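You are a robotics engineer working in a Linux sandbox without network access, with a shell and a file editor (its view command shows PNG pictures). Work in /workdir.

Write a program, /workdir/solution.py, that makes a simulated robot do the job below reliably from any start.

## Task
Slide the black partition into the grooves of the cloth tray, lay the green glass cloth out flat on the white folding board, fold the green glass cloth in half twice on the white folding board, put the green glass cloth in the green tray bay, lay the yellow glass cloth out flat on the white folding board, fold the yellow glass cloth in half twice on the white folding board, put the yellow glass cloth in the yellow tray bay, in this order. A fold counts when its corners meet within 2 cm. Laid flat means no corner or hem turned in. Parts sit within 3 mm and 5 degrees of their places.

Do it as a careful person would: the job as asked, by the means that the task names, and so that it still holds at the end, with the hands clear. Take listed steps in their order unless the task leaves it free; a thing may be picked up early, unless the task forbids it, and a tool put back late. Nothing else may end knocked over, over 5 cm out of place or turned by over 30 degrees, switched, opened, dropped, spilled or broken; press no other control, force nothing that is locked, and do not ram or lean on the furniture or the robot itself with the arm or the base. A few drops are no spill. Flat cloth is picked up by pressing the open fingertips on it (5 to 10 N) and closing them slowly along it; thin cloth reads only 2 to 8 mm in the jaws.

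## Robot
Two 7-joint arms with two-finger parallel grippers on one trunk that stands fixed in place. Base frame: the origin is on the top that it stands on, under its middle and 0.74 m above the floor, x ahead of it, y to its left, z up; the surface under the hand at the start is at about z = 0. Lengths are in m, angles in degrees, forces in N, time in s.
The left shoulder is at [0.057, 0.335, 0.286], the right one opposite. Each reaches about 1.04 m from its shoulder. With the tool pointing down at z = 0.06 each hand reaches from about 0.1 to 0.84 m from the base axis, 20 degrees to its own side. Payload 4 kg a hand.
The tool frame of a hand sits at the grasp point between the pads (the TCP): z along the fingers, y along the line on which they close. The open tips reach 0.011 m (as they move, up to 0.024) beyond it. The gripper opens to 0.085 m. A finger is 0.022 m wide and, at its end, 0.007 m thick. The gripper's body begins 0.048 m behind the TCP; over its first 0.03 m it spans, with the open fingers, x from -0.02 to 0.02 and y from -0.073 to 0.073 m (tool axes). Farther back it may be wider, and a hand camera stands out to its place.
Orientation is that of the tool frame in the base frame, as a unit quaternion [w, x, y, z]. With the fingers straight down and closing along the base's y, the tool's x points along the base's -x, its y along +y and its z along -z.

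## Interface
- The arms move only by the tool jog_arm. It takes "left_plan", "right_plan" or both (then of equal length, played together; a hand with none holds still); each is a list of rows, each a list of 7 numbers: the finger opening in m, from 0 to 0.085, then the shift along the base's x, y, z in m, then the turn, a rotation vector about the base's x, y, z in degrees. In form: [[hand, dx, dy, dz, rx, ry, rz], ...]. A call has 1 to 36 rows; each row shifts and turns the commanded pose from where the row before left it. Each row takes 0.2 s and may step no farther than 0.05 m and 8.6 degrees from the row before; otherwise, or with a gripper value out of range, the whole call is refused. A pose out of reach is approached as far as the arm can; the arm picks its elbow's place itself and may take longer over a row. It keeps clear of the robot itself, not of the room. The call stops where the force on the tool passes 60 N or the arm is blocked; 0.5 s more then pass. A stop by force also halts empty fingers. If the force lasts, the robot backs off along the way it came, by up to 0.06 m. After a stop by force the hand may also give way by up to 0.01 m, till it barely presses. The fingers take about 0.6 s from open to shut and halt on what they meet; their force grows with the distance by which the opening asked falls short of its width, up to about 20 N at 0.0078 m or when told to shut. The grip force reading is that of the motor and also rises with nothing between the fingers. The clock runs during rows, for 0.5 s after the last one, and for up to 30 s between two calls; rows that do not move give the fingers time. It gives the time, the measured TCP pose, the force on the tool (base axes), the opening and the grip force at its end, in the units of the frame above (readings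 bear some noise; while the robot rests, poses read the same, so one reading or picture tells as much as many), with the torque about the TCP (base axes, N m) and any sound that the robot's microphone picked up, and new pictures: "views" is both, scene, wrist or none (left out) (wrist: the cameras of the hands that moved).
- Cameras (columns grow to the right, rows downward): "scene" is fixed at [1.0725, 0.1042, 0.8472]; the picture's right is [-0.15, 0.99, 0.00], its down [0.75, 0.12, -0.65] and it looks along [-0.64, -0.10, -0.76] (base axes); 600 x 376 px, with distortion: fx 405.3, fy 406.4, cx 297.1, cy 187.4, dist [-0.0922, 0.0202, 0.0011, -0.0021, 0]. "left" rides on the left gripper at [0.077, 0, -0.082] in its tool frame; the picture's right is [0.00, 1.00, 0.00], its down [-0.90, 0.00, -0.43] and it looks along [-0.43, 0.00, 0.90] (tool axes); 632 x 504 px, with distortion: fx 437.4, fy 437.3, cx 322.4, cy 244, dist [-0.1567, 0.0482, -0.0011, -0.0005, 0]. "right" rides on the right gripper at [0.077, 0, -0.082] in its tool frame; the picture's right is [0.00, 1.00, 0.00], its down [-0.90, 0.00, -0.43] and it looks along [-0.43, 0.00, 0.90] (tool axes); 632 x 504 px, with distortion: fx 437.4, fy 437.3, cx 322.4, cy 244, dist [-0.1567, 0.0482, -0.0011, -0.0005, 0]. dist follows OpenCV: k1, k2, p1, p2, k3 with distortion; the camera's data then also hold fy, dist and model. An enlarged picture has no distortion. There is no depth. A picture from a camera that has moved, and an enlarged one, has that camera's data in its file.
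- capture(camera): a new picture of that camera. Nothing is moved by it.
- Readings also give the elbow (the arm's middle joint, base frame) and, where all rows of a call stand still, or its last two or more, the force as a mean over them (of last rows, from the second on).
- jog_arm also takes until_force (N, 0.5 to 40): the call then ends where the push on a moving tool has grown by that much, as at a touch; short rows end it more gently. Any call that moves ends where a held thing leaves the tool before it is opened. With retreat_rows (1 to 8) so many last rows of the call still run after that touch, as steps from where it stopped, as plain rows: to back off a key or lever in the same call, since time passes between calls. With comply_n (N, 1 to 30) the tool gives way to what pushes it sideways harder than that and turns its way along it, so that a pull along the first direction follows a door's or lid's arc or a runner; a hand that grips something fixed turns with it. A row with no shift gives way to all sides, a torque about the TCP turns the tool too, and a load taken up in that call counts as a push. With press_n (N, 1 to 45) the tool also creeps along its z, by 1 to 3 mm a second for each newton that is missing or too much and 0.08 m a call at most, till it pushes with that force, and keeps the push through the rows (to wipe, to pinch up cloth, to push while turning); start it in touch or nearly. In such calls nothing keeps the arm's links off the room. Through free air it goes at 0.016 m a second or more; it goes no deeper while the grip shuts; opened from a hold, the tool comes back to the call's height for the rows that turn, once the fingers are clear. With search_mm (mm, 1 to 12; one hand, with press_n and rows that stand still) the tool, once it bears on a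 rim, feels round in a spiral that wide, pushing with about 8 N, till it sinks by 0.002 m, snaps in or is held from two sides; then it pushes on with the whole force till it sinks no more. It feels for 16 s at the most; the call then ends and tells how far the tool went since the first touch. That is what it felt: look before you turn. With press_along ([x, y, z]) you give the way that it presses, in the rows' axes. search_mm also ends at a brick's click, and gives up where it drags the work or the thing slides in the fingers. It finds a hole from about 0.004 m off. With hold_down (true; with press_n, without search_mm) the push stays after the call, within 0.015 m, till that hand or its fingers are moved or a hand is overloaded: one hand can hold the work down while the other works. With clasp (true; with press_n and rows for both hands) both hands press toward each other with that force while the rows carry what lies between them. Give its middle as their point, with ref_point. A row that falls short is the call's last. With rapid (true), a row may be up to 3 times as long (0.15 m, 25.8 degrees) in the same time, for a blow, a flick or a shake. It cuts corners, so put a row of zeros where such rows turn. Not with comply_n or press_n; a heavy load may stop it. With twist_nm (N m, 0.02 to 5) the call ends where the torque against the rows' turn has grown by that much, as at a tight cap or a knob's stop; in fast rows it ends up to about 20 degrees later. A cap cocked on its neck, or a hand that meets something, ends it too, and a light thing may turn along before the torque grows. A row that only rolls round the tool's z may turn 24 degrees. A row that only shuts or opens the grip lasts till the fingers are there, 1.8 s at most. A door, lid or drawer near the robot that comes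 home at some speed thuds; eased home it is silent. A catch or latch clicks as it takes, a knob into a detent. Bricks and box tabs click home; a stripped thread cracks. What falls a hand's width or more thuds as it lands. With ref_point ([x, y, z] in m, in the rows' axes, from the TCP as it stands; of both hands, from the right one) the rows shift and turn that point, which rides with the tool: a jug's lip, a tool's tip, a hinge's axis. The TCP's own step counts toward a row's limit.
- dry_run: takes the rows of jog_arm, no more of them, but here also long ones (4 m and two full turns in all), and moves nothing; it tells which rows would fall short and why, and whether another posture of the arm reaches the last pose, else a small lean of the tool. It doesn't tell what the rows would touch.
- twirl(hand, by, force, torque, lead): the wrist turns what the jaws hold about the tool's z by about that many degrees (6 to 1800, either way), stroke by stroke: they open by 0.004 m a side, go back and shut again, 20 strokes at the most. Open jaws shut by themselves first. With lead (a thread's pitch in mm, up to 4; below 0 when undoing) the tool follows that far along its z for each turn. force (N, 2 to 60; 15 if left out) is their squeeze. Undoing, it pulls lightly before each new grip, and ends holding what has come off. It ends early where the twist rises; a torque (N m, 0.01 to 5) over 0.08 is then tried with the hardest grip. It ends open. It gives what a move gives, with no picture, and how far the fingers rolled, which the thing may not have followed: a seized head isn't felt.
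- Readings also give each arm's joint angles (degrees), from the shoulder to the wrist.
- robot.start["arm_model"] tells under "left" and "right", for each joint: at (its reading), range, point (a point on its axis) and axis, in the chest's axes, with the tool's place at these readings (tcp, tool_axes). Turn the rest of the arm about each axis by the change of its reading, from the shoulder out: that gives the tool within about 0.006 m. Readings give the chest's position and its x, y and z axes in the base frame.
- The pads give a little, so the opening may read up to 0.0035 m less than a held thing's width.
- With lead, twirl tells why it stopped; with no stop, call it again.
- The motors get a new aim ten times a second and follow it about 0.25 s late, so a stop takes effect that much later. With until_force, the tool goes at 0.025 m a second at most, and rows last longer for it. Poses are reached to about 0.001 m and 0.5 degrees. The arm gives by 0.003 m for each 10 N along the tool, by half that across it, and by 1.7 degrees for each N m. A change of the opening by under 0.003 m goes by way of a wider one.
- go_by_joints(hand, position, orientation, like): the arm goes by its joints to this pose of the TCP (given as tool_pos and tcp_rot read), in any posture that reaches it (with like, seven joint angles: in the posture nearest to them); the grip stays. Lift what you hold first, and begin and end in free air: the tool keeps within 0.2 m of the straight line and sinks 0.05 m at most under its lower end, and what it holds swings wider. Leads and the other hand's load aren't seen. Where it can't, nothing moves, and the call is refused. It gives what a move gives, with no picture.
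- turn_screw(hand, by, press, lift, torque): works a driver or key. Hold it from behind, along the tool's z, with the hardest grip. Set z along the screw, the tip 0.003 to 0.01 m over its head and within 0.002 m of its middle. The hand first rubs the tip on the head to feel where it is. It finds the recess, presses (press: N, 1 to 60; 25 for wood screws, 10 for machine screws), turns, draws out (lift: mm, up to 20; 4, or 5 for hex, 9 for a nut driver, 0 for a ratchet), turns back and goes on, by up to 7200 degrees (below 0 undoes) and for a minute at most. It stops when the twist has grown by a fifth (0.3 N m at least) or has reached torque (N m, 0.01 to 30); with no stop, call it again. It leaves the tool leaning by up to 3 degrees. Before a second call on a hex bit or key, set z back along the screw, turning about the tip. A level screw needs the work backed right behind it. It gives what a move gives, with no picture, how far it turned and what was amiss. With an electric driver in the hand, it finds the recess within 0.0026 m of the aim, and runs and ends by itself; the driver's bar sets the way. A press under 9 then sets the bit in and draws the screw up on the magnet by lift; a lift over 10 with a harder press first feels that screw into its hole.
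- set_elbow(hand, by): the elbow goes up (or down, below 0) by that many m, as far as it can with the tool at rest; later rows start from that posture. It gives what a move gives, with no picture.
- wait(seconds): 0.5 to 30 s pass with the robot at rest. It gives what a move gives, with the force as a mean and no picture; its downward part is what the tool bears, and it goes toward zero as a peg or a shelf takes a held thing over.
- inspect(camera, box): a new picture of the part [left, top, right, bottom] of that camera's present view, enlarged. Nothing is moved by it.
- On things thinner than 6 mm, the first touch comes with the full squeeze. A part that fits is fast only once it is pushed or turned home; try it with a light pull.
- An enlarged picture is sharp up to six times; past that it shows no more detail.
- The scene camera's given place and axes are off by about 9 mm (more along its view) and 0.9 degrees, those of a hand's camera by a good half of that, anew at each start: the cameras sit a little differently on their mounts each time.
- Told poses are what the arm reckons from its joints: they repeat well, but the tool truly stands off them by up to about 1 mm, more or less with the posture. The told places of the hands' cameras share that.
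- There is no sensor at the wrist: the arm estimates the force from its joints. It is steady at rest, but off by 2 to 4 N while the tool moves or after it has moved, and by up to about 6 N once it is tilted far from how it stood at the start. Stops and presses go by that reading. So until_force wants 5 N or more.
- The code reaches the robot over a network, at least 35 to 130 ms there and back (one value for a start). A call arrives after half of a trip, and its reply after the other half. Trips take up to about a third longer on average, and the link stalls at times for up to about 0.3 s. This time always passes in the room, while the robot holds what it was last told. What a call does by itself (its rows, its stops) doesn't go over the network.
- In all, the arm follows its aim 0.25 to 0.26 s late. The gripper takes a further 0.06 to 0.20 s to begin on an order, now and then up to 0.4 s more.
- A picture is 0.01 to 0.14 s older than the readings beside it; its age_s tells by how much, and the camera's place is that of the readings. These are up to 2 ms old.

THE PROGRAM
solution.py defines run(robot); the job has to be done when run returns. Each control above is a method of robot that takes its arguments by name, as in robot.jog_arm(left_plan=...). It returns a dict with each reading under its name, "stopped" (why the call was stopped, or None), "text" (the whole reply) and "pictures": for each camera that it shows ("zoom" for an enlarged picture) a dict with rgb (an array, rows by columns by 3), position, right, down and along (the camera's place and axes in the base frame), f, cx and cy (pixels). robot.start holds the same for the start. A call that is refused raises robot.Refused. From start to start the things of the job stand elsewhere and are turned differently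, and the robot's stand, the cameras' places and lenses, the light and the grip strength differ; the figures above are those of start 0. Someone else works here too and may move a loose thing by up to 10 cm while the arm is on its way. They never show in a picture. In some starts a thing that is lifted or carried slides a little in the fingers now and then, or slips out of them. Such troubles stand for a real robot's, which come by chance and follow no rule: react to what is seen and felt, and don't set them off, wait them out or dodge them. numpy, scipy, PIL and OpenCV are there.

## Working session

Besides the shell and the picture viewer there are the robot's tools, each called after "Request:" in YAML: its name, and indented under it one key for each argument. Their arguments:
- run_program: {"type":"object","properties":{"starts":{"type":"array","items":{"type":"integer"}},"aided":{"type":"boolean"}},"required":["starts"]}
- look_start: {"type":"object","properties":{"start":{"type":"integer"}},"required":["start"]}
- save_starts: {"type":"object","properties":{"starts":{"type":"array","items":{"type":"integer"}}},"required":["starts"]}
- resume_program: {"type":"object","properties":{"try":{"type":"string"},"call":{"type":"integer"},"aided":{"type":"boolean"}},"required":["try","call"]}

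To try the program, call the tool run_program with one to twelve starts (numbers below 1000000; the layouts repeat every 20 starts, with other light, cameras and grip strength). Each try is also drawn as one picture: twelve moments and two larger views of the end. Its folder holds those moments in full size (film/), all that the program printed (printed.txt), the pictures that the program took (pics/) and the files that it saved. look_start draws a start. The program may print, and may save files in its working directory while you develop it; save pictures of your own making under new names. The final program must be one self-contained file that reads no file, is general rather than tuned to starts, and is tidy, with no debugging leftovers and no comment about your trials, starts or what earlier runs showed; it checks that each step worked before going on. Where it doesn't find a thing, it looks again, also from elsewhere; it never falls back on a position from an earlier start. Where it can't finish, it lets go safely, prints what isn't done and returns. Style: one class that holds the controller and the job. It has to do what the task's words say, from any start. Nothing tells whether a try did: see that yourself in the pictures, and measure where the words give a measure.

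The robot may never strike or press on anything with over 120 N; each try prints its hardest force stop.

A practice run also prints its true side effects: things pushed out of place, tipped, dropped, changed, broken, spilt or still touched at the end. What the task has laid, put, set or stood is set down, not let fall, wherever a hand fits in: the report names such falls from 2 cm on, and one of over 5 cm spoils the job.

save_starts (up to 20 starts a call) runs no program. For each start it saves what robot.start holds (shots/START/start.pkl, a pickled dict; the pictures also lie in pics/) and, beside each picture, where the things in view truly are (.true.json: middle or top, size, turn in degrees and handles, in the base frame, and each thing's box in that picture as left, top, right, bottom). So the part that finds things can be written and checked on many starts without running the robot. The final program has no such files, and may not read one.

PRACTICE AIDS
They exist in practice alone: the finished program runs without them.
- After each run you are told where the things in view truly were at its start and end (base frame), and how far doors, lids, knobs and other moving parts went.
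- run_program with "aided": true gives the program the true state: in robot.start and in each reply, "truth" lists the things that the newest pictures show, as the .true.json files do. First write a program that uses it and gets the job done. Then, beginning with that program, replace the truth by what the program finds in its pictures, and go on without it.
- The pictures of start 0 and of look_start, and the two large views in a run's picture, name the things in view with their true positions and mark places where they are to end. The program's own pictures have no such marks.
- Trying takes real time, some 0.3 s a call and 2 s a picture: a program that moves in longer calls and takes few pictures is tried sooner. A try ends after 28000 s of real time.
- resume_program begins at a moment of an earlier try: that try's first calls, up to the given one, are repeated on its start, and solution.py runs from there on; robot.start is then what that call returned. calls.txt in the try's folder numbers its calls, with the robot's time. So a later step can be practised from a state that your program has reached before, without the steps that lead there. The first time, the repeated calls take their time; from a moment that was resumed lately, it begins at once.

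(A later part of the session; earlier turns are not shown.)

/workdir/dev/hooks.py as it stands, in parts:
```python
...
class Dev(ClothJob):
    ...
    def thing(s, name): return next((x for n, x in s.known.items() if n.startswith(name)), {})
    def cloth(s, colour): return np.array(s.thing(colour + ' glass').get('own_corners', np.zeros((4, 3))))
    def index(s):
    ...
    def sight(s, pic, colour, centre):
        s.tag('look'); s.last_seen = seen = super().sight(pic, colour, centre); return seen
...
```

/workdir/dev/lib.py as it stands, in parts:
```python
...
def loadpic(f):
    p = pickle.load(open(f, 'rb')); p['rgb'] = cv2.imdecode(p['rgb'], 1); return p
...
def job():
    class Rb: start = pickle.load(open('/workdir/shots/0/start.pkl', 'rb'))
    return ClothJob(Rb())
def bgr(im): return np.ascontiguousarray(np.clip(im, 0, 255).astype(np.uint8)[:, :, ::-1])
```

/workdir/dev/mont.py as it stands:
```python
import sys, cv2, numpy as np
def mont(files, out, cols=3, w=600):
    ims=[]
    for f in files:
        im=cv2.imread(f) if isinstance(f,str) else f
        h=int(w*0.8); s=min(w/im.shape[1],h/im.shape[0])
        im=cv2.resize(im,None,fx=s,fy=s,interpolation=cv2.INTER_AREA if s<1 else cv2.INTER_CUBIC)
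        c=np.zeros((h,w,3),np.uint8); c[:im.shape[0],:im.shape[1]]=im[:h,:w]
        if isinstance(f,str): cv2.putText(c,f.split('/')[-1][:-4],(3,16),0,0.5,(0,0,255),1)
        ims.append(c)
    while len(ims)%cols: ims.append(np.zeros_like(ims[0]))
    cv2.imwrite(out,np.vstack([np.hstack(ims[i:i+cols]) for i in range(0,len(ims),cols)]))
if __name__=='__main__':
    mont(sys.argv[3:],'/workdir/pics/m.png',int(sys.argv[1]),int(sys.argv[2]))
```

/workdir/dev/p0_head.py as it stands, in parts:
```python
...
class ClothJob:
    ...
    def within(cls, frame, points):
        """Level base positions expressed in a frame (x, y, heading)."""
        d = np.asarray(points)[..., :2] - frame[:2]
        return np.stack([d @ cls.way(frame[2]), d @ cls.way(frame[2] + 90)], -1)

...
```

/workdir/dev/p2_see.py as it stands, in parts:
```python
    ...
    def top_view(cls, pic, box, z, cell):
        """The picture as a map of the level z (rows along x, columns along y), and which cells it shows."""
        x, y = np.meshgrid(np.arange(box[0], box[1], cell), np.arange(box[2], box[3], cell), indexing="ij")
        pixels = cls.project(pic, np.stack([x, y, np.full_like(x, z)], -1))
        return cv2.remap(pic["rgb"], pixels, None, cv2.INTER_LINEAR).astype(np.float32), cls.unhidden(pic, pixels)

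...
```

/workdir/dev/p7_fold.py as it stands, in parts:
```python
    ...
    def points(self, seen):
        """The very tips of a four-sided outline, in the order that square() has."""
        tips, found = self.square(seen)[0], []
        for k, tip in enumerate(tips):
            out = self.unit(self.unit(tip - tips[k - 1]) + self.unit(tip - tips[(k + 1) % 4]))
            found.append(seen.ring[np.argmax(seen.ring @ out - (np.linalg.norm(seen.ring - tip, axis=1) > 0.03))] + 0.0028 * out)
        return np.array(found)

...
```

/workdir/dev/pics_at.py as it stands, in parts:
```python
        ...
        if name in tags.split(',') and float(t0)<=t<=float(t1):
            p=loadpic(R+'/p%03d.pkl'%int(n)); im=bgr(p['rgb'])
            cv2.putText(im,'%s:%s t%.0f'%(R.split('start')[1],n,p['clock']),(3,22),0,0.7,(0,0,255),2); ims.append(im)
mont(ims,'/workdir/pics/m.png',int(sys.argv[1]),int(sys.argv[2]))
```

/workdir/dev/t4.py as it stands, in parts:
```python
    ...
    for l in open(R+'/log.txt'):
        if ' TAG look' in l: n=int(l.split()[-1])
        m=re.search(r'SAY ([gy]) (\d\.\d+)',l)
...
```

```bash
cd /workdir/dev; cat lib.py; ls; for d in $(ls -d /workdir/runs/048_start* | sort -V); do echo "== ${d##*start}"; grep -E "SAY (P (strip|ridge|turned|laid|fold2)|line|mis l|fold2|pinch l.* r|MISS l.* r)" $d/log.txt | awk '/P strip/{on=1} on{print} /P fold2/{on=0}' | sed 's/^\[[0-9]* //; s/SAY //' | cut -c1-170 | head -24; done | head -190
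```

```text
import pickle, glob, json, sys, os
import numpy as np, cv2
sys.path.insert(0, '/workdir/dev')
from mont import mont
np.set_printoptions(precision=4, suppress=True, linewidth=220)
exec(''.join(open(f).read() for f in sorted(glob.glob('/workdir/dev/p[0-9]_*.py'))))
def loadpic(f):
    p = pickle.load(open(f, 'rb')); p['rgb'] = cv2.imdecode(p['rgb'], 1); return p
def truth0(R):
    s = int(R.rstrip('/').split('start')[1]) % 20
    return {t['name']: t for t in json.load(open(f'/workdir/shots/{s}/pics/000_scene.true.json'))['things']}
def job():
    class Rb: start = pickle.load(open('/workdir/shots/0/start.pkl', 'rb'))
    return ClothJob(Rb())
def bgr(im): return np.ascontiguousarray(np.clip(im, 0, 255).astype(np.uint8)[:, :, ::-1])
base.py
build.sh
cal_test.py
cs.py
ds.py
ds_033_035.pkl
e1.py
e10.py
e11.py
e12.py
e13.py
e14.py
e15.py
e16.py
e17.py
e18.py
e19.py
e2.py
e20.py
e21.py
e22.py
e23.py
e24.py
e25.py
e26.py
e27.py
e28.py
e3.py
e4.py
e5.py
e6.py
e7.py
e8.py
e9.py
feat.pkl
feat.py
fold_view.py
h.py
heaps.py
hooks.py
kin.py
last.sh
lib.py
merit.py
mont.py
old033
old046
old_p5.txt
old_p6_035.txt
p0_head.py
p1_motion.py
p2_see.py
p3_part.py
p4_clothsee.py
p5_clothmove.py
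p6_flat.py
p7_fold.py
p8_job.py
pick.py
pics_at.py
pinches.py
pl.py
r1.py
r2.py
r3.py
r4.py
r5.py
r6.py
r7.py
r8.py
rb.sh
resume_state.py
run_final.txt
says.sh
show.sh
sl.sh
sol_e26.py
state.py
t.py
t1.py
t2.py
t3.py
t4.py
t5.py
tags.py
tags2.py
v.sh
vis.py
== 129
t=580.5] P strip 0:(124 145 6) 1:(121 -136 6) 2:(123 -134 9) 3:(115 142 8) |
t=580.5] line [122.9   5.4] -0.0
t=601.0] pinch l2.5 r4.5
t=602.3] P ridge 0:(113 119 6) 1:(112 -107 6) 2:(126 -90 6) 3:(107 104 9) | l(107 6 59)o2.5 r(11 5 55)o4.5
t=602.3] mis l [ 5.1 -3. ]
t=609.2] P turned 0:(94 -62 6) 1:(135 -144 6) 2:(148 -3 49) 3:(128 -26 48) | l(130 -11 167)o2.5 r(130 -109 168)o4.0
t=614.9] P laid 0:(181 -78 6) 1:(172 -122 7) 2:(111 4 6) 3:(117 -20 6) | l(-0 -11 16)o2.5 r(2 -109 20)o4.0
t=792.0] pinch l2.0 r2.7
== 200
t=305.9] P strip 0:(123 150 6) 1:(117 143 8) 2:(118 -130 13) 3:(119 -131 6) |
t=305.9] line [122.    9.1] -0.3
t=321.5] pinch l2.4 r3.5
t=322.7] P ridge 0:(117 120 6) 1:(114 105 8) 2:(110 -96 11) 3:(109 -104 7) | l(113 8 56)o2.4 r(16 10 56)o3.5
t=322.7] mis l [-1.6  6.6]
t=328.5] P turned 0:(95 -84 6) 1:(109 -15 57) 2:(151 -17 47) 3:(143 -65 6) | l(131 -10 168)o2.4 r(131 -109 168)o3.5
t=333.6] P laid 0:(177 -104 6) 1:(116 -17 6) 2:(115 -16 8) 3:(160 -69 9) | l(-0 -10 17)o2.4 r(0 -110 19)o3.8
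t=432.4] MISS l0.0 r2.4
t=457.5] pinch l2.1 r2.4
t=488.8] MISS l0.0 r2.4
t=676.5] pinch l2.4 r2.8
t=732.6] pinch l2.4 r2.1
t=762.6] pinch l2.4 r2.4
t=802.6] line [-13.    0.2] 89.0
== 201
t=398.6] P strip 0:(122 146 7) 1:(120 -133 6) 2:(117 -131 11) 3:(114 138 9) |
t=398.6] line [122.1   6.4] -0.4
t=412.5] pinch l3.2 r11.9
t=413.6] P ridge 0:(120 118 8) 1:(109 -103 6) 2:(110 -92 13) 3:(118 92 8) | l(107 7 54)o3.2 r(12 7 55)o11.9
t=413.6] mis l [1.3 8.6]
t=419.4] P turned 0:(88 -71 6) 1:(160 -111 6) 2:(154 -14 54) 3:(122 -1 70) | l(130 -12 169)o3.2 r(130 -109 168)o11.5
t=424.4] P laid 0:(175 -71 6) 1:(167 -119 6) 2:(119 -14 8) 3:(96 4 11) | l(-0 -11 16)o3.2 r(0 -108 17)o11.9
t=605.0] line [ 0.9 -4.4] 90.9
t=615.8] pinch l2.4 r2.4
t=616.9] P ridge 0:(101 138 6) 1:(-101 128 6) 2:(-94 -144 6) 3:(102 -139 6) | l(-1 114 56)o2.4 r(3 -140 55)o2.4
t=616.9] mis l [-4.4 -4.5]
t=619.7] P turned 0:(117 150 46) 1:(116 141 45) 2:(118 -127 49) 3:(120 -128 49) | l(130 129 164)o2.4 r(130 -129 166)o2.4
t=624.3] P laid 0:(118 151 7) 1:(120 145 6) 2:(119 -127 8) 3:(117 -129 9) | l(0 129 15)o2.4 r(0 -129 14)o2.4
t=635.0] P strip 0:(118 151 7) 1:(120 145 6) 2:(119 -127 8) 3:(117 -129 9) |
t=635.0] line [119.7  10.6] -0.2
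t=654.9] pinch l3.5 r4.6
t=656.1] P ridge 0:(108 115 7) 1:(109 112 6) 2:(112 -92 6) 3:(113 -89 8) | l(108 10 55)o3.5 r(9 11 54)o3.8
t=656.1] mis l [ 1.7 -3.6]
t=662.0] P turned 0:(115 -20 46) 1:(123 -19 37) 2:(140 -8 41) 3:(137 -5 53) | l(131 -9 168)o3.5 r(130 -110 167)o3.8
t=666.8] P laid 0:(116 -14 6) 1:(127 -20 7) 2:(125 -13 11) 3:(116 -7 11) | l(-0 -9 18)o3.5 r(-1 -111 17)o3.8
t=679.9] fold2 [145 146] max 17 [[-5, -1, -3], [5, -6, -2], [4, 1, 2], [-6, 7, 2]]
t=679.9] P fold2 0:(117 -15 6) 1:(127 -20 7) 2:(126 -13 11) 3:(116 -7 11) |
== 202
t=451.7] P strip 0:(121 151 8) 1:(118 147 6) 2:(120 -129 6) 3:(121 -131 8) |
t=451.7] line [123.8  10.7] 0.3
t=470.4] pinch l4.7 r5.5
t=471.6] P ridge 0:(118 107 7) 1:(112 106 6) 2:(120 -89 6) 3:(123 -88 7) | l(108 10 57)o4.4 r(8 10 56)o5.5
t=471.6] mis l [-0.8 -3.9]
t=477.4] P turned 0:(121 -18 42) 1:(129 -14 41) 2:(134 3 40) 3:(140 -1 51) | l(130 -9 168)o4.4 r(130 -111 167)o3.6
t=482.1] P laid 0:(120 -14 6) 1:(124 -13 8) 2:(127 -1 6) 3:(117 10 6) | l(1 -8 17)o4.0 r(0 -111 17)o3.6
t=497.5] fold2 [152 165] max 24 [[-2, -10, -1], [4, 3, -1], [-6, 14, -1], [2, -9, 1]]
t=497.5] P fold2 0:(120 -14 6) 1:(124 -13 8) 2:(127 -1 6) 3:(117 10 6) |
t=761.9] P strip 0:(117 -145 8) 1:(118 132 13) 2:(119 135 7) 3:(117 -140 6) |
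t=761.9] line [119.4  -5. ] -0.7
t=776.0] pinch l3.2 r2.5
t=777.2] P ridge 0:(124 -104 8) 1:(118 91 9) 2:(115 96 6) 3:(123 -102 6) | l(106 -5 57)o3.2 r(8 -4 56)o2.5
t=777.2] mis l [ 0.9 -9.4]
t=783.0] P turned 0:(159 -4 52) 1:(117 -6 58) 2:(124 -19 44) 3:(144 -16 47) | l(130 -9 169)o3.2 r(130 -110 168)o2.5
t=787.9] P laid 0:(121 -0 10) 1:(103 7 6) 2:(123 -6 6) 3:(121 -10 8) | l(-0 -10 16)o3.2 r(-0 -112 17)o2.5
t=802.3] fold2 [138 142] max 25 [[-14, 9, -1], [6, -4, -1], [4, -8, 1], [4, 1, 3]]
t=802.3] P fold2 0:(121 -1 10) 1:(103 7 6) 2:(123 -6 6) 3:(121 -10 8) |
== 203
t=480.4] P strip 0:(119 147 10) 1:(117 -126 19) 2:(118 -132 6) 3:(116 139 6) |
t=480.4] line [122.2   7.6] 0.6
t=480.4] MISS l85.1 r22.4
t=480.4] P ridge 0:(119 147 10) 1:(117 -126 19) 2:(118 -132 6) 3:(116 139 6) |
t=482.2] P strip 0:(119 147 10) 1:(117 -126 19) 2:(118 -132 6) 3:(116 139 6) |
t=482.2] line [122.1   7.4] 0.5
t=482.2] MISS l85.1 r22.4
t=482.2] P ridge 0:(119 147 10) 1:(117 -126 19) 2:(118 -132 6) 3:(116 139 6) |
t=483.9] P strip 0:(119 147 10) 1:(117 -126 19) 2:(118 -132 6) 3:(116 139 6) |
t=483.9] line [122.3   7.7] 0.6
t=483.9] MISS l85.1 r22.4
t=483.9] P ridge 0:(119 147 10) 1:(117 -126 19) 2:(118 -132 6) 3:(116 139 6) |
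t=485.8] P strip 0:(119 147 10) 1:(117 -126 19) 2:(118 -132 6) 3:(116 139 6) |
t=485.8] line [122.3   6.9] 0.3
t=485.8] MISS l85.1 r22.4
t=485.8] P ridge 0:(119 147 10) 1:(117 -126 19) 2:(118 -132 6) 3:(116 139 6) |
t=506.4] pinch l2.3 r2.0
== 204
t=315.3] P strip 0:(120 148 6) 1:(120 -131 6) 2:(116 -130 8) 3:(114 139 8) |
t=315.3] line [119.7   9.3] 0.1
t=336.3] pinch l2.3 r4.0
t=337.6] P ridge 0:(111 115 6) 1:(106 -106 6) 2:(104 -97 8) 3:(110 97 8) | l(105 9 56)o2.3 r(9 9 56)o4.0
t=337.6] mis l [-7.2  5.2]
t=343.6] P turned 0:(105 -123 8) 1:(131 -57 7) 2:(145 -15 45) 3:(112 -21 64) | l(130 -11 168)o2.0 r(130 -109 168)o3.6
t=348.6] P laid 0:(156 -131 6) 1:(164 -68 6) 2:(133 -34 6) 3:(101 -22 6) | l(0 -11 17)o2.0 r(-0 -109 17)o3.6
t=514.5] line [1.6 4.7] 92.0
t=526.1] pinch l2.3 r2.3
t=527.3] P ridge 0:(-99 -141 6) 1:(106 -132 6) 2:(91 146 6) 3:(-106 136 6) | l(-3 141 56)o2.3 r(5 -113 55)o2.3
t=527.3] mis l [ 7.  -0.8]
t=530.5] P turned 0:(115 -155 46) 1:(148 -144 50) 2:(126 121 45) 3:(124 125 45) | l(130 128 165)o2.3 r(130 -129 165)o2.3
t=535.4] P laid 0:(120 -155 8) 1:(114 -149 9) 2:(117 125 8) 3:(120 128 6) | l(0 128 15)o2.3 r(-0 -129 14)o2.3
t=546.4] P strip 0:(120 -155 8) 1:(114 -149 10) 2:(117 125 8) 3:(119 128 6) |
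t=546.4] line [120.  -12.3] 0.1
t=567.5] pinch l5.6 r3.2
t=568.7] P ridge 0:(127 -110 8) 1:(121 -102 9) 2:(122 71 7) 3:(119 85 6) | l(104 -12 55)o5.6 r(6 -12 56)o3.2
t=568.7] mis l [ 0.2 -7.2]
t=575.2] P turned 0:(147 -1 40) 1:(144 -1 55) 2:(118 -12 51) 3:(118 -4 44) | l(130 -10 168)o4.0 r(130 -111 168)o3.2
t=580.3] P laid 0:(123 -2 11) 1:(108 4 10) 2:(115 -10 6) 3:(121 -2 7) | l(1 -10 18)o4.0 r(1 -111 18)o3.2
t=589.9] fold2 [143 148] max 16 [[-2, -8, -3], [4, 0, -2], [-9, 6, 1], [6, 1, 2]]
t=589.9] P fold2 0:(123 -1 11) 1:(108 4 10) 2:(115 -10 6) 3:(121 -2 7) |
== 205
t=425.2] P strip 0:(119 147 6) 1:(121 143 6) 2:(119 -131 6) 3:(116 -131 8) |
t=425.2] line [119.7   7.9] -0.6
t=438.5] pinch l4.8 r4.8
t=439.7] P ridge 0:(109 109 6) 1:(111 106 6) 2:(112 -93 6) 3:(111 -88 8) | l(102 8 55)o4.8 r(6 8 55)o4.8
t=439.7] mis l [-0.6 -4. ]
t=446.3] P turned 0:(114 -9 50) 1:(121 -14 43) 2:(131 -15 42) 3:(135 -5 52) | l(130 -11 168)o4.3 r(129 -109 167)o4.0
t=451.3] P laid 0:(116 -2 7) 1:(123 -7 8) 2:(124 -12 9) 3:(118 -5 10) | l(1 -11 16)o4.3 r(1 -108 18)o4.0
t=481.4] fold2 [143 148] max 13 [[-5, 5, -2], [3, 0, 0], [3, -5, 1], [-1, -1, 2]]
t=481.4] P fold2 0:(115 -6 6) 1:(123 -11 8) 2:(123 -16 9) 3:(119 -12 10) |
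== 206
== 207
t=434.7] P strip 0:(124 145 8) 1:(122 -134 6) 2:(121 -130 10) 3:(113 142 8) |
t=434.7] line [123.9   5. ] -0.5
t=454.5] pinch l2.3 r3.6
t=455.6] P ridge 0:(101 117 6) 1:(115 -102 6) 2:(120 -88 9) 3:(94 108 9) | l(109 5 55)o2.3 r(14 6 57)o3.6
t=455.6] mis l [  1.4 -14.4]
t=461.5] P turned 0:(100 -82 6) 1:(124 -73 6) 2:(135 -12 48) 3:(111 -32 52) | l(130 -12 167)o2.0 r(130 -109 167)o3.2
t=466.3] P laid 0:(168 -90 6) 1:(166 -89 8) 2:(112 -4 8) 3:(112 -16 6) | l(0 -10 17)o2.0 r(0 -108 19)o4.4
t=654.1] pinch l4.0 r2.0
t=686.7] pinch l2.3 r2.0
t=704.6] line [10.7 11. ] 89.9
t=715.7] pinch l2.3 r2.3
t=716.9] P ridge 0:(115 148 9) 1:(-85 152 9) 2:(-89 -126 7) 3:(111 -124 6) | l(11 134 56)o2.3 r(11 -124 55)o2.3
t=716.9] mis l [-6.8  1.9]
t=720.1] P turned 0:(120 144 42) 1:(114 143 49) 2:(113 -127 46) 3:(122 -128 46) | l(130 131 166)o2.3 r(130 -130 165)o2.3
t=725.6] P laid 0:(123 146 10) 1:(119 145 6) 2:(120 -130 6) 3:(118 -130 9) | l(1 131 13)o2.3 r(-0 -131 14)o2.3
t=731.5] P strip 0:(122 145 10) 1:(119 145 6) 2:(120 -132 6) 3:(118 -131 9) |
t=731.5] line [122.    7.1] -0.7
t=747.0] pinch l3.2 r8.5
t=748.1] P ridge 0:(117 108 8) 1:(114 107 6) 2:(112 -97 6) 3:(112 -92 8) | l(106 8 55)o3.2 r(7 9 56)o8.5
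t=748.1] mis l [-5.5 -0.6]
t=753.9] P turned 0:(103 4 65) 1:(122 -11 45) 2:(137 -13 55) 3:(143 -7 62) | l(130 -10 168)o2.9 r(129 -111 168)o7.5
t=758.9] P laid 0:(109 5 9) 1:(122 -7 7) 2:(116 -14 9) 3:(117 -7 11) | l(1 -8 18)o2.9 r(1 -110 17)o8.1
t=773.4] fold2 [141 149] max 19 [[7, -1, -2], [-6, 10, 0], [0, -8, 0], [1, -2, 2]]
t=773.4] P fold2 0:(110 3 9) 1:(123 -8 7) 2:(116 -15 9) 3:(117 -9 11) |
== 208
t=445.4] P strip 0:(117 147 8) 1:(119 -130 7) 2:(119 -129 6) 3:(116 144 6) |
t=445.4] line [118.8   7.6] 0.3
t=467.7] pinch l2.3 r3.9
t=468.9] P ridge 0:(103 115 7) 1:(119 -93 9) 2:(115 -104 6) 3:(105 110 6) | l(107 8 55)o2.3 r(8 6 54)o3.9
t=468.9] mis l [-6.5 -9.3]
t=474.6] P turned 0:(113 -14 48) 1:(144 -14 53) 2:(145 -51 6) 3:(115 -52 21) | l(130 -9 168)o2.3 r(130 -111 168)o3.9
t=479.4] P laid 0:(121 -17 6) 1:(118 -5 6) 2:(166 -68 6) 3:(151 -61 6) | l(0 -8 16)o2.3 r(1 -111 18)o3.9
t=693.7] pinch l2.1 r2.3
t=724.2] line [11.  -2.6] 86.2
t=736.2] pinch l2.3 r2.3
t=737.3] P ridge 0:(104 -147 6) 1:(121 130 11) 2:(-80 143 7) 3:(-92 -131 14) | l(19 128 55)o2.3 r(3 -125 55)o2.3
t=737.3] mis l [-2.8 -3.1]
t=740.3] P turned 0:(104 -141 45) 1:(140 127 44) 2:(117 135 41) 3:(92 -131 54) | l(129 128 165)o2.3 r(130 -128 165)o2.3
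t=745.0] P laid 0:(120 -144 7) 1:(120 134 14) 2:(124 134 8) 3:(116 -143 6) | l(0 128 15)o2.3 r(-0 -129 15)o2.3
t=751.3] P strip 0:(120 -144 7) 1:(120 134 14) 2:(124 134 8) 3:(116 -143 6) |
t=751.3] line [122.2  -5.2] -0.8
t=772.0] pinch l6.9 r3.7
t=773.2] P ridge 0:(121 -110 7) 1:(113 95 13) 2:(116 95 7) 3:(118 -104 6) | l(109 -5 54)o6.9 r(10 -4 57)o3.7
t=773.2] mis l [-5.4 -7.7]
t=778.9] P turned 0:(129 4 46) 1:(91 -8 62) 2:(115 -13 41) 3:(123 -5 44) | l(130 -9 168)o6.4 r(131 -110 167)o3.7
t=783.7] P laid 0:(123 3 11) 1:(116 -6 6) 2:(127 -19 7) 3:(126 -9 6) | l(-0 -9 16)o6.0 r(1 -110 18)o3.7
t=798.5] fold2 [144 149] max 23 [[-7, 2, -1], [3, -1, -1], [4, -11, 0], [0, 11, 3]]
t=798.5] P fold2 0:(123 3 11) 1:(116 -6 6) 2:(127 -19 7) 3:(126 -9 6) |
== 211
t=221.9] P strip 0:(120 -144 8) 1:(119 -142 6) 2:(119 132 6) 3:(119 136 8) |
t=221.9] line [121.1  -6.2] 0.2
t=235.9] pinch l4.8 r8.0
t=237.1] P ridge 0:(116 -105 7) 1:(112 -106 6) 2:(113 88 6) 3:(114 89 8) | l(105 -7 59)o4.8 r(7 -8 56)o8.0
t=237.1] mis l [-3.2 -1.5]
t=243.1] P turned 0:(132 -9 46) 1:(132 -11 41) 2:(123 -11 47) 3:(123 -7 55) | l(131 -10 168)o4.4 r(129 -110 167)o7.6
t=248.2] P laid 0:(119 1 9) 1:(125 -5 8) 2:(115 -12 7) 3:(114 -6 6) | l(1 -10 17)o4.4 r(1 -109 21)o4.0
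t=263.5] fold2 [144 147] max 15 [[-4, -2, -1], [1, 8, 1], [7, 1, 1], [-4, -7, 1]]
t=263.5] P fold2 0:(119 1 8) 1:(125 -6 8) 2:(114 -13 8) 3:(114 -8 6) |
t=591.0] P strip 0:(119 -137 19) 1:(117 136 12) 2:(122 135 6) 3:(114 -136 15) |
t=591.0] line [124.2  -4.5] 0.7
t=606.4] pinch l4.4 r3.6
t=607.6] P ridge 0:(107 -98 17) 1:(118 94 13) 2:(123 95 6) 3:(103 -97 14) | l(109 -4 57)o4.4 r(14 -6 57)o3.6
t=607.6] mis l [ 2.3 22.3]
t=613.5] P turned 0:(145 -17 48) 1:(112 -6 54) 2:(118 -2 44) 3:(142 -20 53) | l(131 -12 167)o4.0 r(130 -108 167)o3.2
t=618.4] P laid 0:(116 -12 19) 1:(112 -2 6) 2:(118 -0 8) 3:(117 -20 18) | l(1 -11 17)o4.0 r(0 -108 19)o3.2
t=644.2] fold2 [142 150] max 23 [[-4, 7, -7], [2, 8, -5], [1, -12, 5], [0, -4, 6]]
t=644.2] P fold2 0:(116 -13 19) 1:(112 -2 6) 2:(118 -1 8) 3:(117 -21 18) |
== 216
t=761.2] P strip 0:(120 -151 6) 1:(112 -145 22) 2:(121 130 9) 3:(119 131 6) |
t=761.2] line [120.8  -8.2] -0.3
t=779.7] pinch l5.9 r3.5
```

```bash
cd /workdir/dev; cat > t6.py <<'EOF'
from lib import *
import re
J=job(); ims=[]
for R in sorted(glob.glob('/workdir/runs/048_start*')):
    last=None
    for l in open(R+'/log.txt'):
        if ' TAG look' in l: last=int(l.split()[-1])
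        if 'SAY P strip' in l and last:
            p=loadpic(R+'/p%03d.pkl'%last); last=None
            J.board,J.tray=p['board'],p['tray']; c=J.board[:2]
            for col in ('green','yellow'):
                seen=J.sight(p,col,c)
                if seen and 0.4<seen.cover<0.6 and np.abs(J.within(J.board,seen.centre)).max()<0.1: break
            t=J.within(J.board,J.points(seen))*1000
            print(R[-3:],'%.0f'%p['clock'],np.round(t).astype(int).tolist(),'hem mid %.1f spine mid %.1f'%(t[:2,1].mean(),t[2:,1].mean()))
            box=(c[0]-0.04,c[0]+0.16,c[1]-0.18,c[1]+0.18); im=bgr(J.top_view(p,box,0.007,0.0006)[0])
            px=lambda q:(int((q[1]-box[2])/0.0006),int((q[0]-box[0])/0.0006))
            for t in p['truth'] or []:
                for k,q in enumerate(t.get('own_corners',[])): cv2.circle(im,px(q),3,(255,0,255),1)
            cv2.putText(im,'%s t%.0f'%(R[-3:],p['clock']),(3,22),0,0.7,(0,0,255),2); ims.append(im)
mont(ims[:12],'/workdir/pics/m.png',3,600)
EOF
python3 t6.py
```

```text
129 580 [[123, -135], [123, 146], [-18, 141], [-19, -140]] hem mid 5.4 spine mid 0.7
200 306 [[121, -133], [123, 151], [-17, 138], [-18, -133]] hem mid 9.1 spine mid 2.6
201 399 [[121, -133], [123, 146], [-18, 141], [-19, -141]] hem mid 6.4 spine mid 0.0
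201 635 [[119, -130], [120, 151], [-19, 141], [-17, -141]] hem mid 10.6 spine mid -0.0
202 452 [[124, -131], [123, 152], [-19, 142], [-14, -142]] hem mid 10.7 spine mid 0.2
202 762 [[118, -144], [121, 134], [-3, 142], [-18, -138]] hem mid -5.0 spine mid 1.8
203 480 [[124, -132], [121, 147], [-20, 140], [-17, -144]] hem mid 7.6 spine mid -2.2
203 482 [[123, -132], [121, 147], [-20, 139], [-18, -143]] hem mid 7.4 spine mid -2.0
203 484 [[124, -132], [121, 147], [-20, 139], [-17, -144]] hem mid 7.7 spine mid -2.5
203 486 [[123, -133], [121, 146], [-20, 139], [-18, -144]] hem mid 6.9 spine mid -2.2
204 315 [[120, -130], [119, 148], [-19, 142], [-20, -139]] hem mid 9.3 spine mid 1.6
204 546 [[120, -154], [120, 129], [-18, 141], [-2, -143]] hem mid -12.3 spine mid -1.1
205 425 [[118, -132], [121, 148], [-18, 143], [-18, -142]] hem mid 7.9 spine mid 0.5
207 435 [[123, -135], [125, 145], [-16, 140], [-18, -142]] hem mid 5.0 spine mid -0.7
207 732 [[120, -133], [124, 147], [-19, 141], [-17, -143]] hem mid 7.1 spine mid -1.0
208 445 [[120, -132], [118, 147], [-19, 140], [-18, -142]] hem mid 7.6 spine mid -1.3
208 751 [[120, -146], [124, 136], [-17, 141], [-20, -138]] hem mid -5.2 spine mid 1.5
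211 222 [[122, -146], [120, 134], [-18, 143], [-19, -139]] hem mid -6.2 spine mid 1.8
211 591 [[126, -144], [122, 135], [-15, 141], [-17, -137]] hem mid -4.5 spine mid 1.9
216 761 [[120, -148], [122, 132], [-18, 138], [-16, -141]] hem mid -8.2 spine mid -1.2
```

View /workdir/pics/m.png

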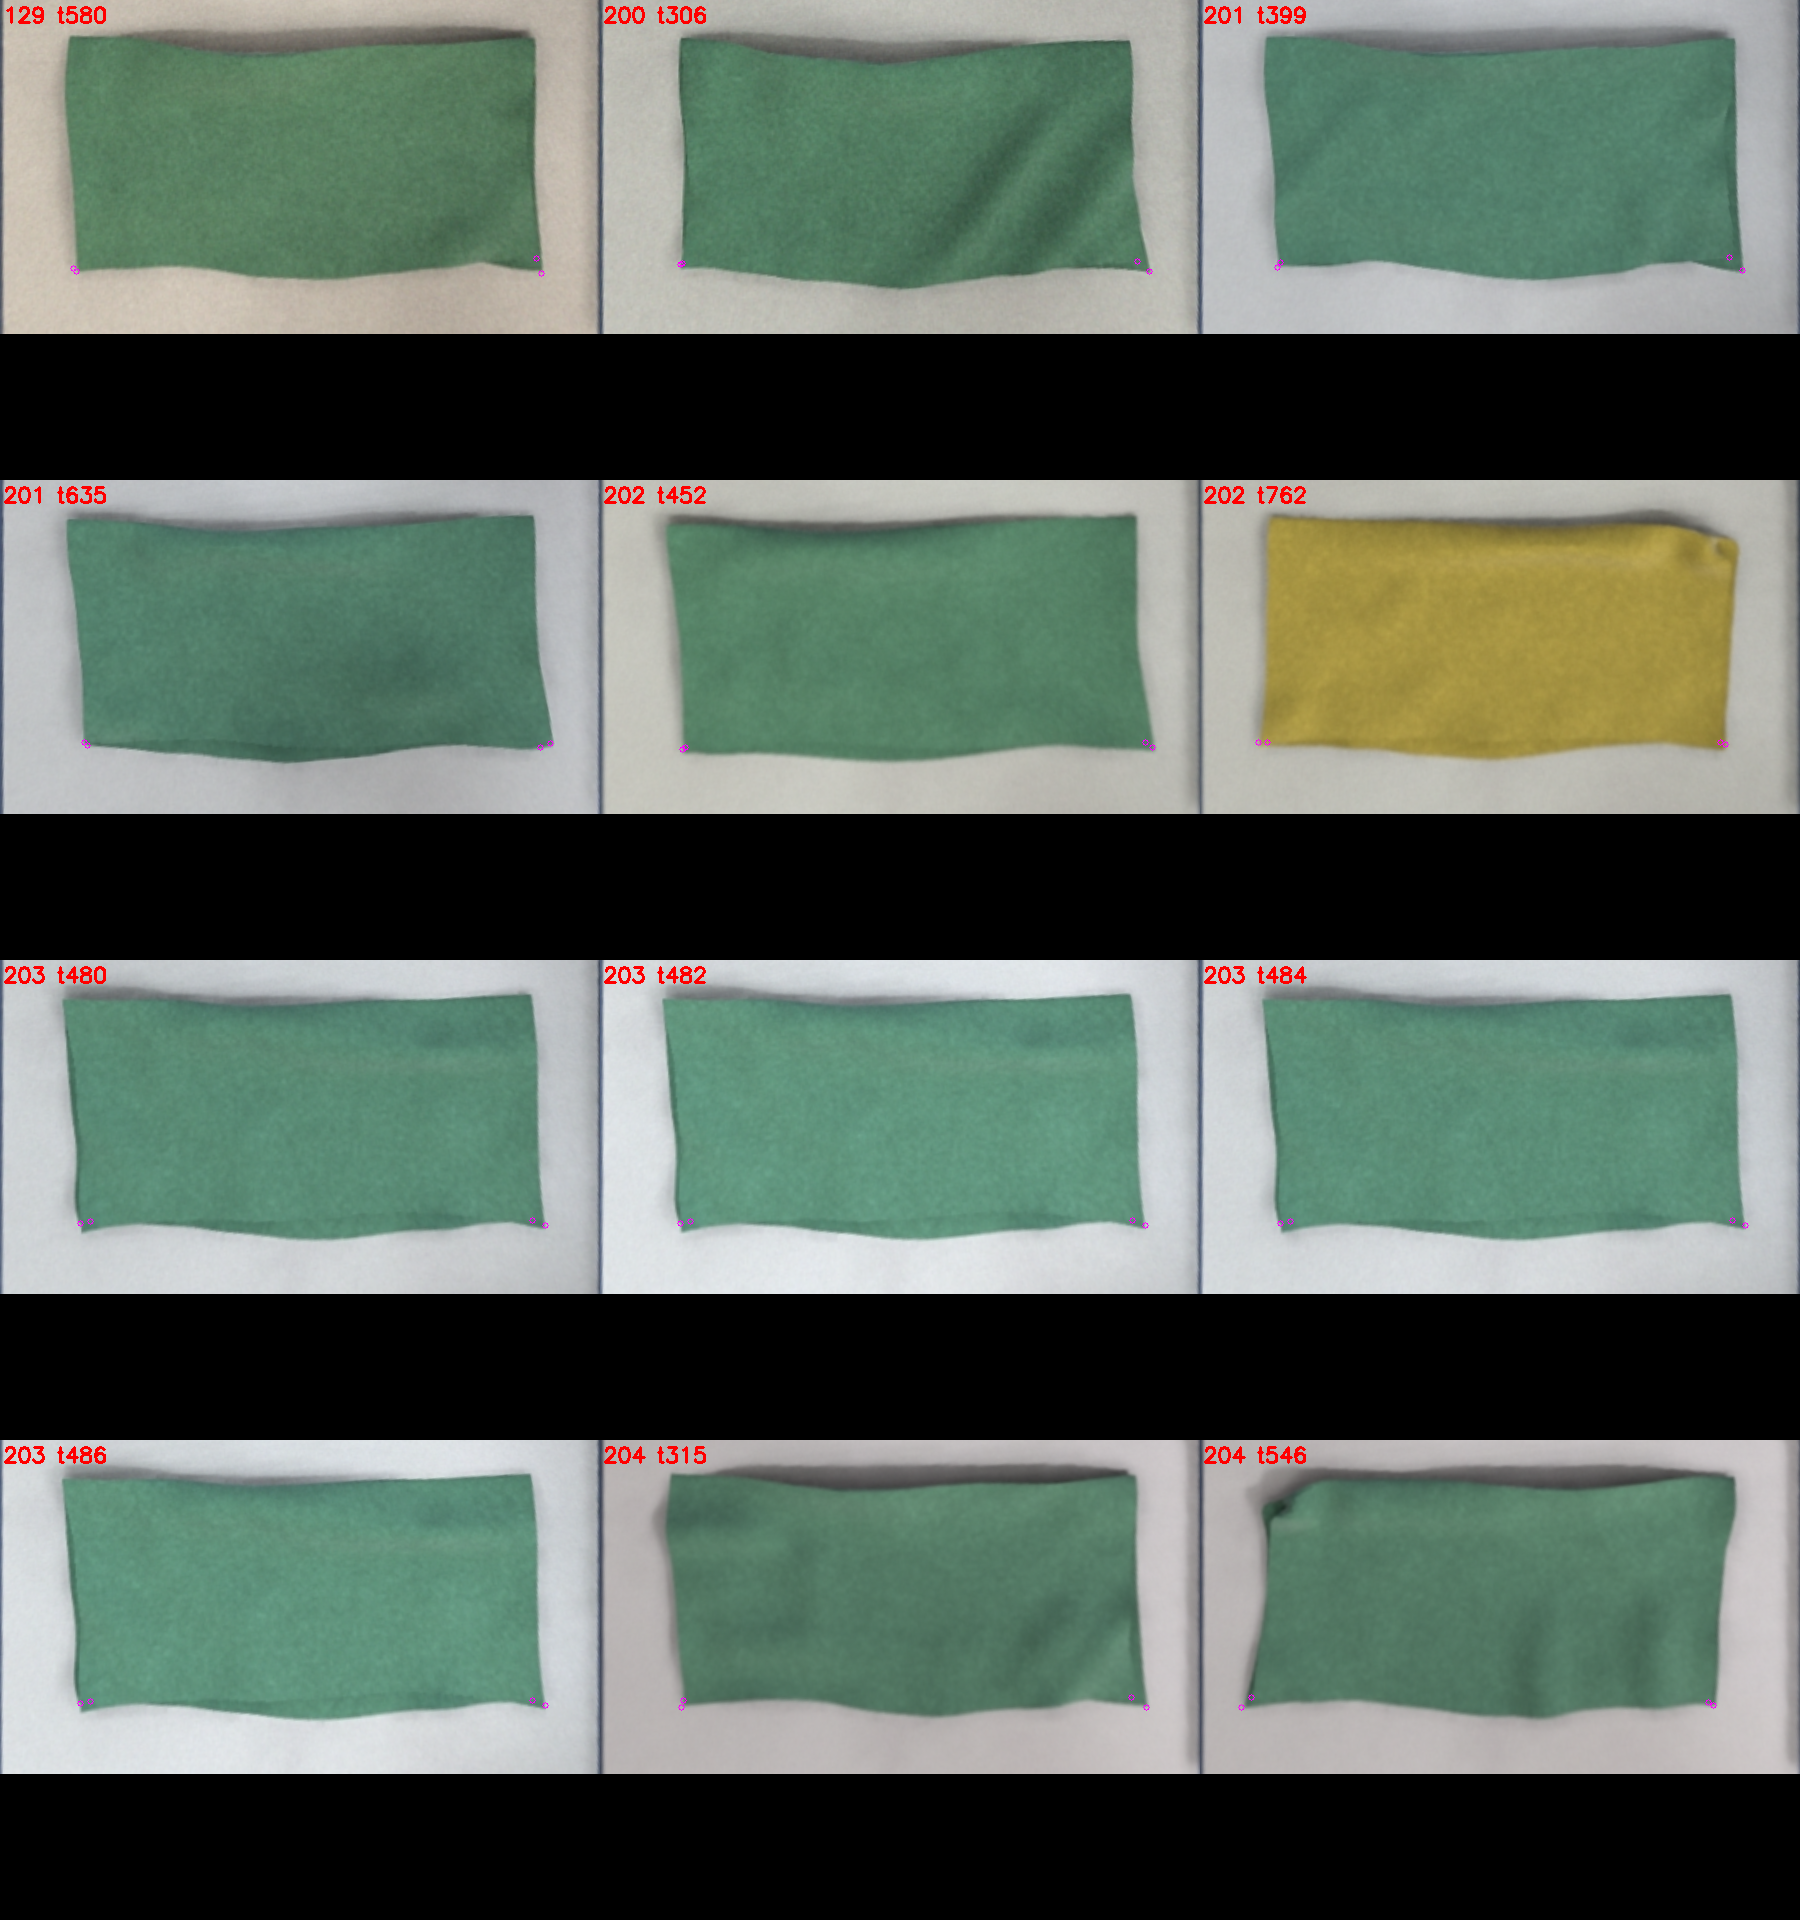

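```bash
cd /workdir/dev; cat > t7.py <<'EOF'
from lib import *
import re
J=job(); ims=[]
for R in sorted(glob.glob('/workdir/runs/048_start*')):
    last=None
    for l in open(R+'/log.txt'):
        if ' TAG look' in l: last=int(l.split()[-1])
        if 'SAY P square' in l and last:
            p=loadpic(R+'/p%03d.pkl'%last); last=None
            J.board,J.tray=p['board'],p['tray']; c=J.board[:2]
            for col in ('green','yellow'):
                seen=J.sight(p,col,c)
                if seen and 0.8<seen.cover and np.abs(J.within(J.board,seen.centre)).max()<0.1: break
            t=J.points(seen)
            box=(c[0]-0.17,c[0]+0.17,c[1]-0.17,c[1]+0.17); im=bgr(J.top_view(p,box,0.007,0.0008)[0])
            px=lambda q:(int((q[1]-box[2])/0.0008),int((q[0]-box[0])/0.0008))
            cv2.polylines(im,[np.int32([px(q) for q in t])],True,(255,0,0),1)
            for tt in p['truth'] or []:
                for k,q in enumerate(tt.get('own_corners',[])): cv2.putText(im,str(k),px(q),0,0.6,(255,0,255),2)
            cv2.putText(im,'%s t%.0f'%(R[-3:],p['clock']),(103,22),0,0.7,(0,0,255),2); ims.append(im)
print(len(ims))
W=425
rows=[np.hstack([cv2.resize(i,(W,W)) for i in ims[k:k+4]]) for k in range(0,16,4)]
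cv2.imwrite('/workdir/pics/m.png',np.vstack(rows))
EOF
python3 t7.py
```

```text
22
```

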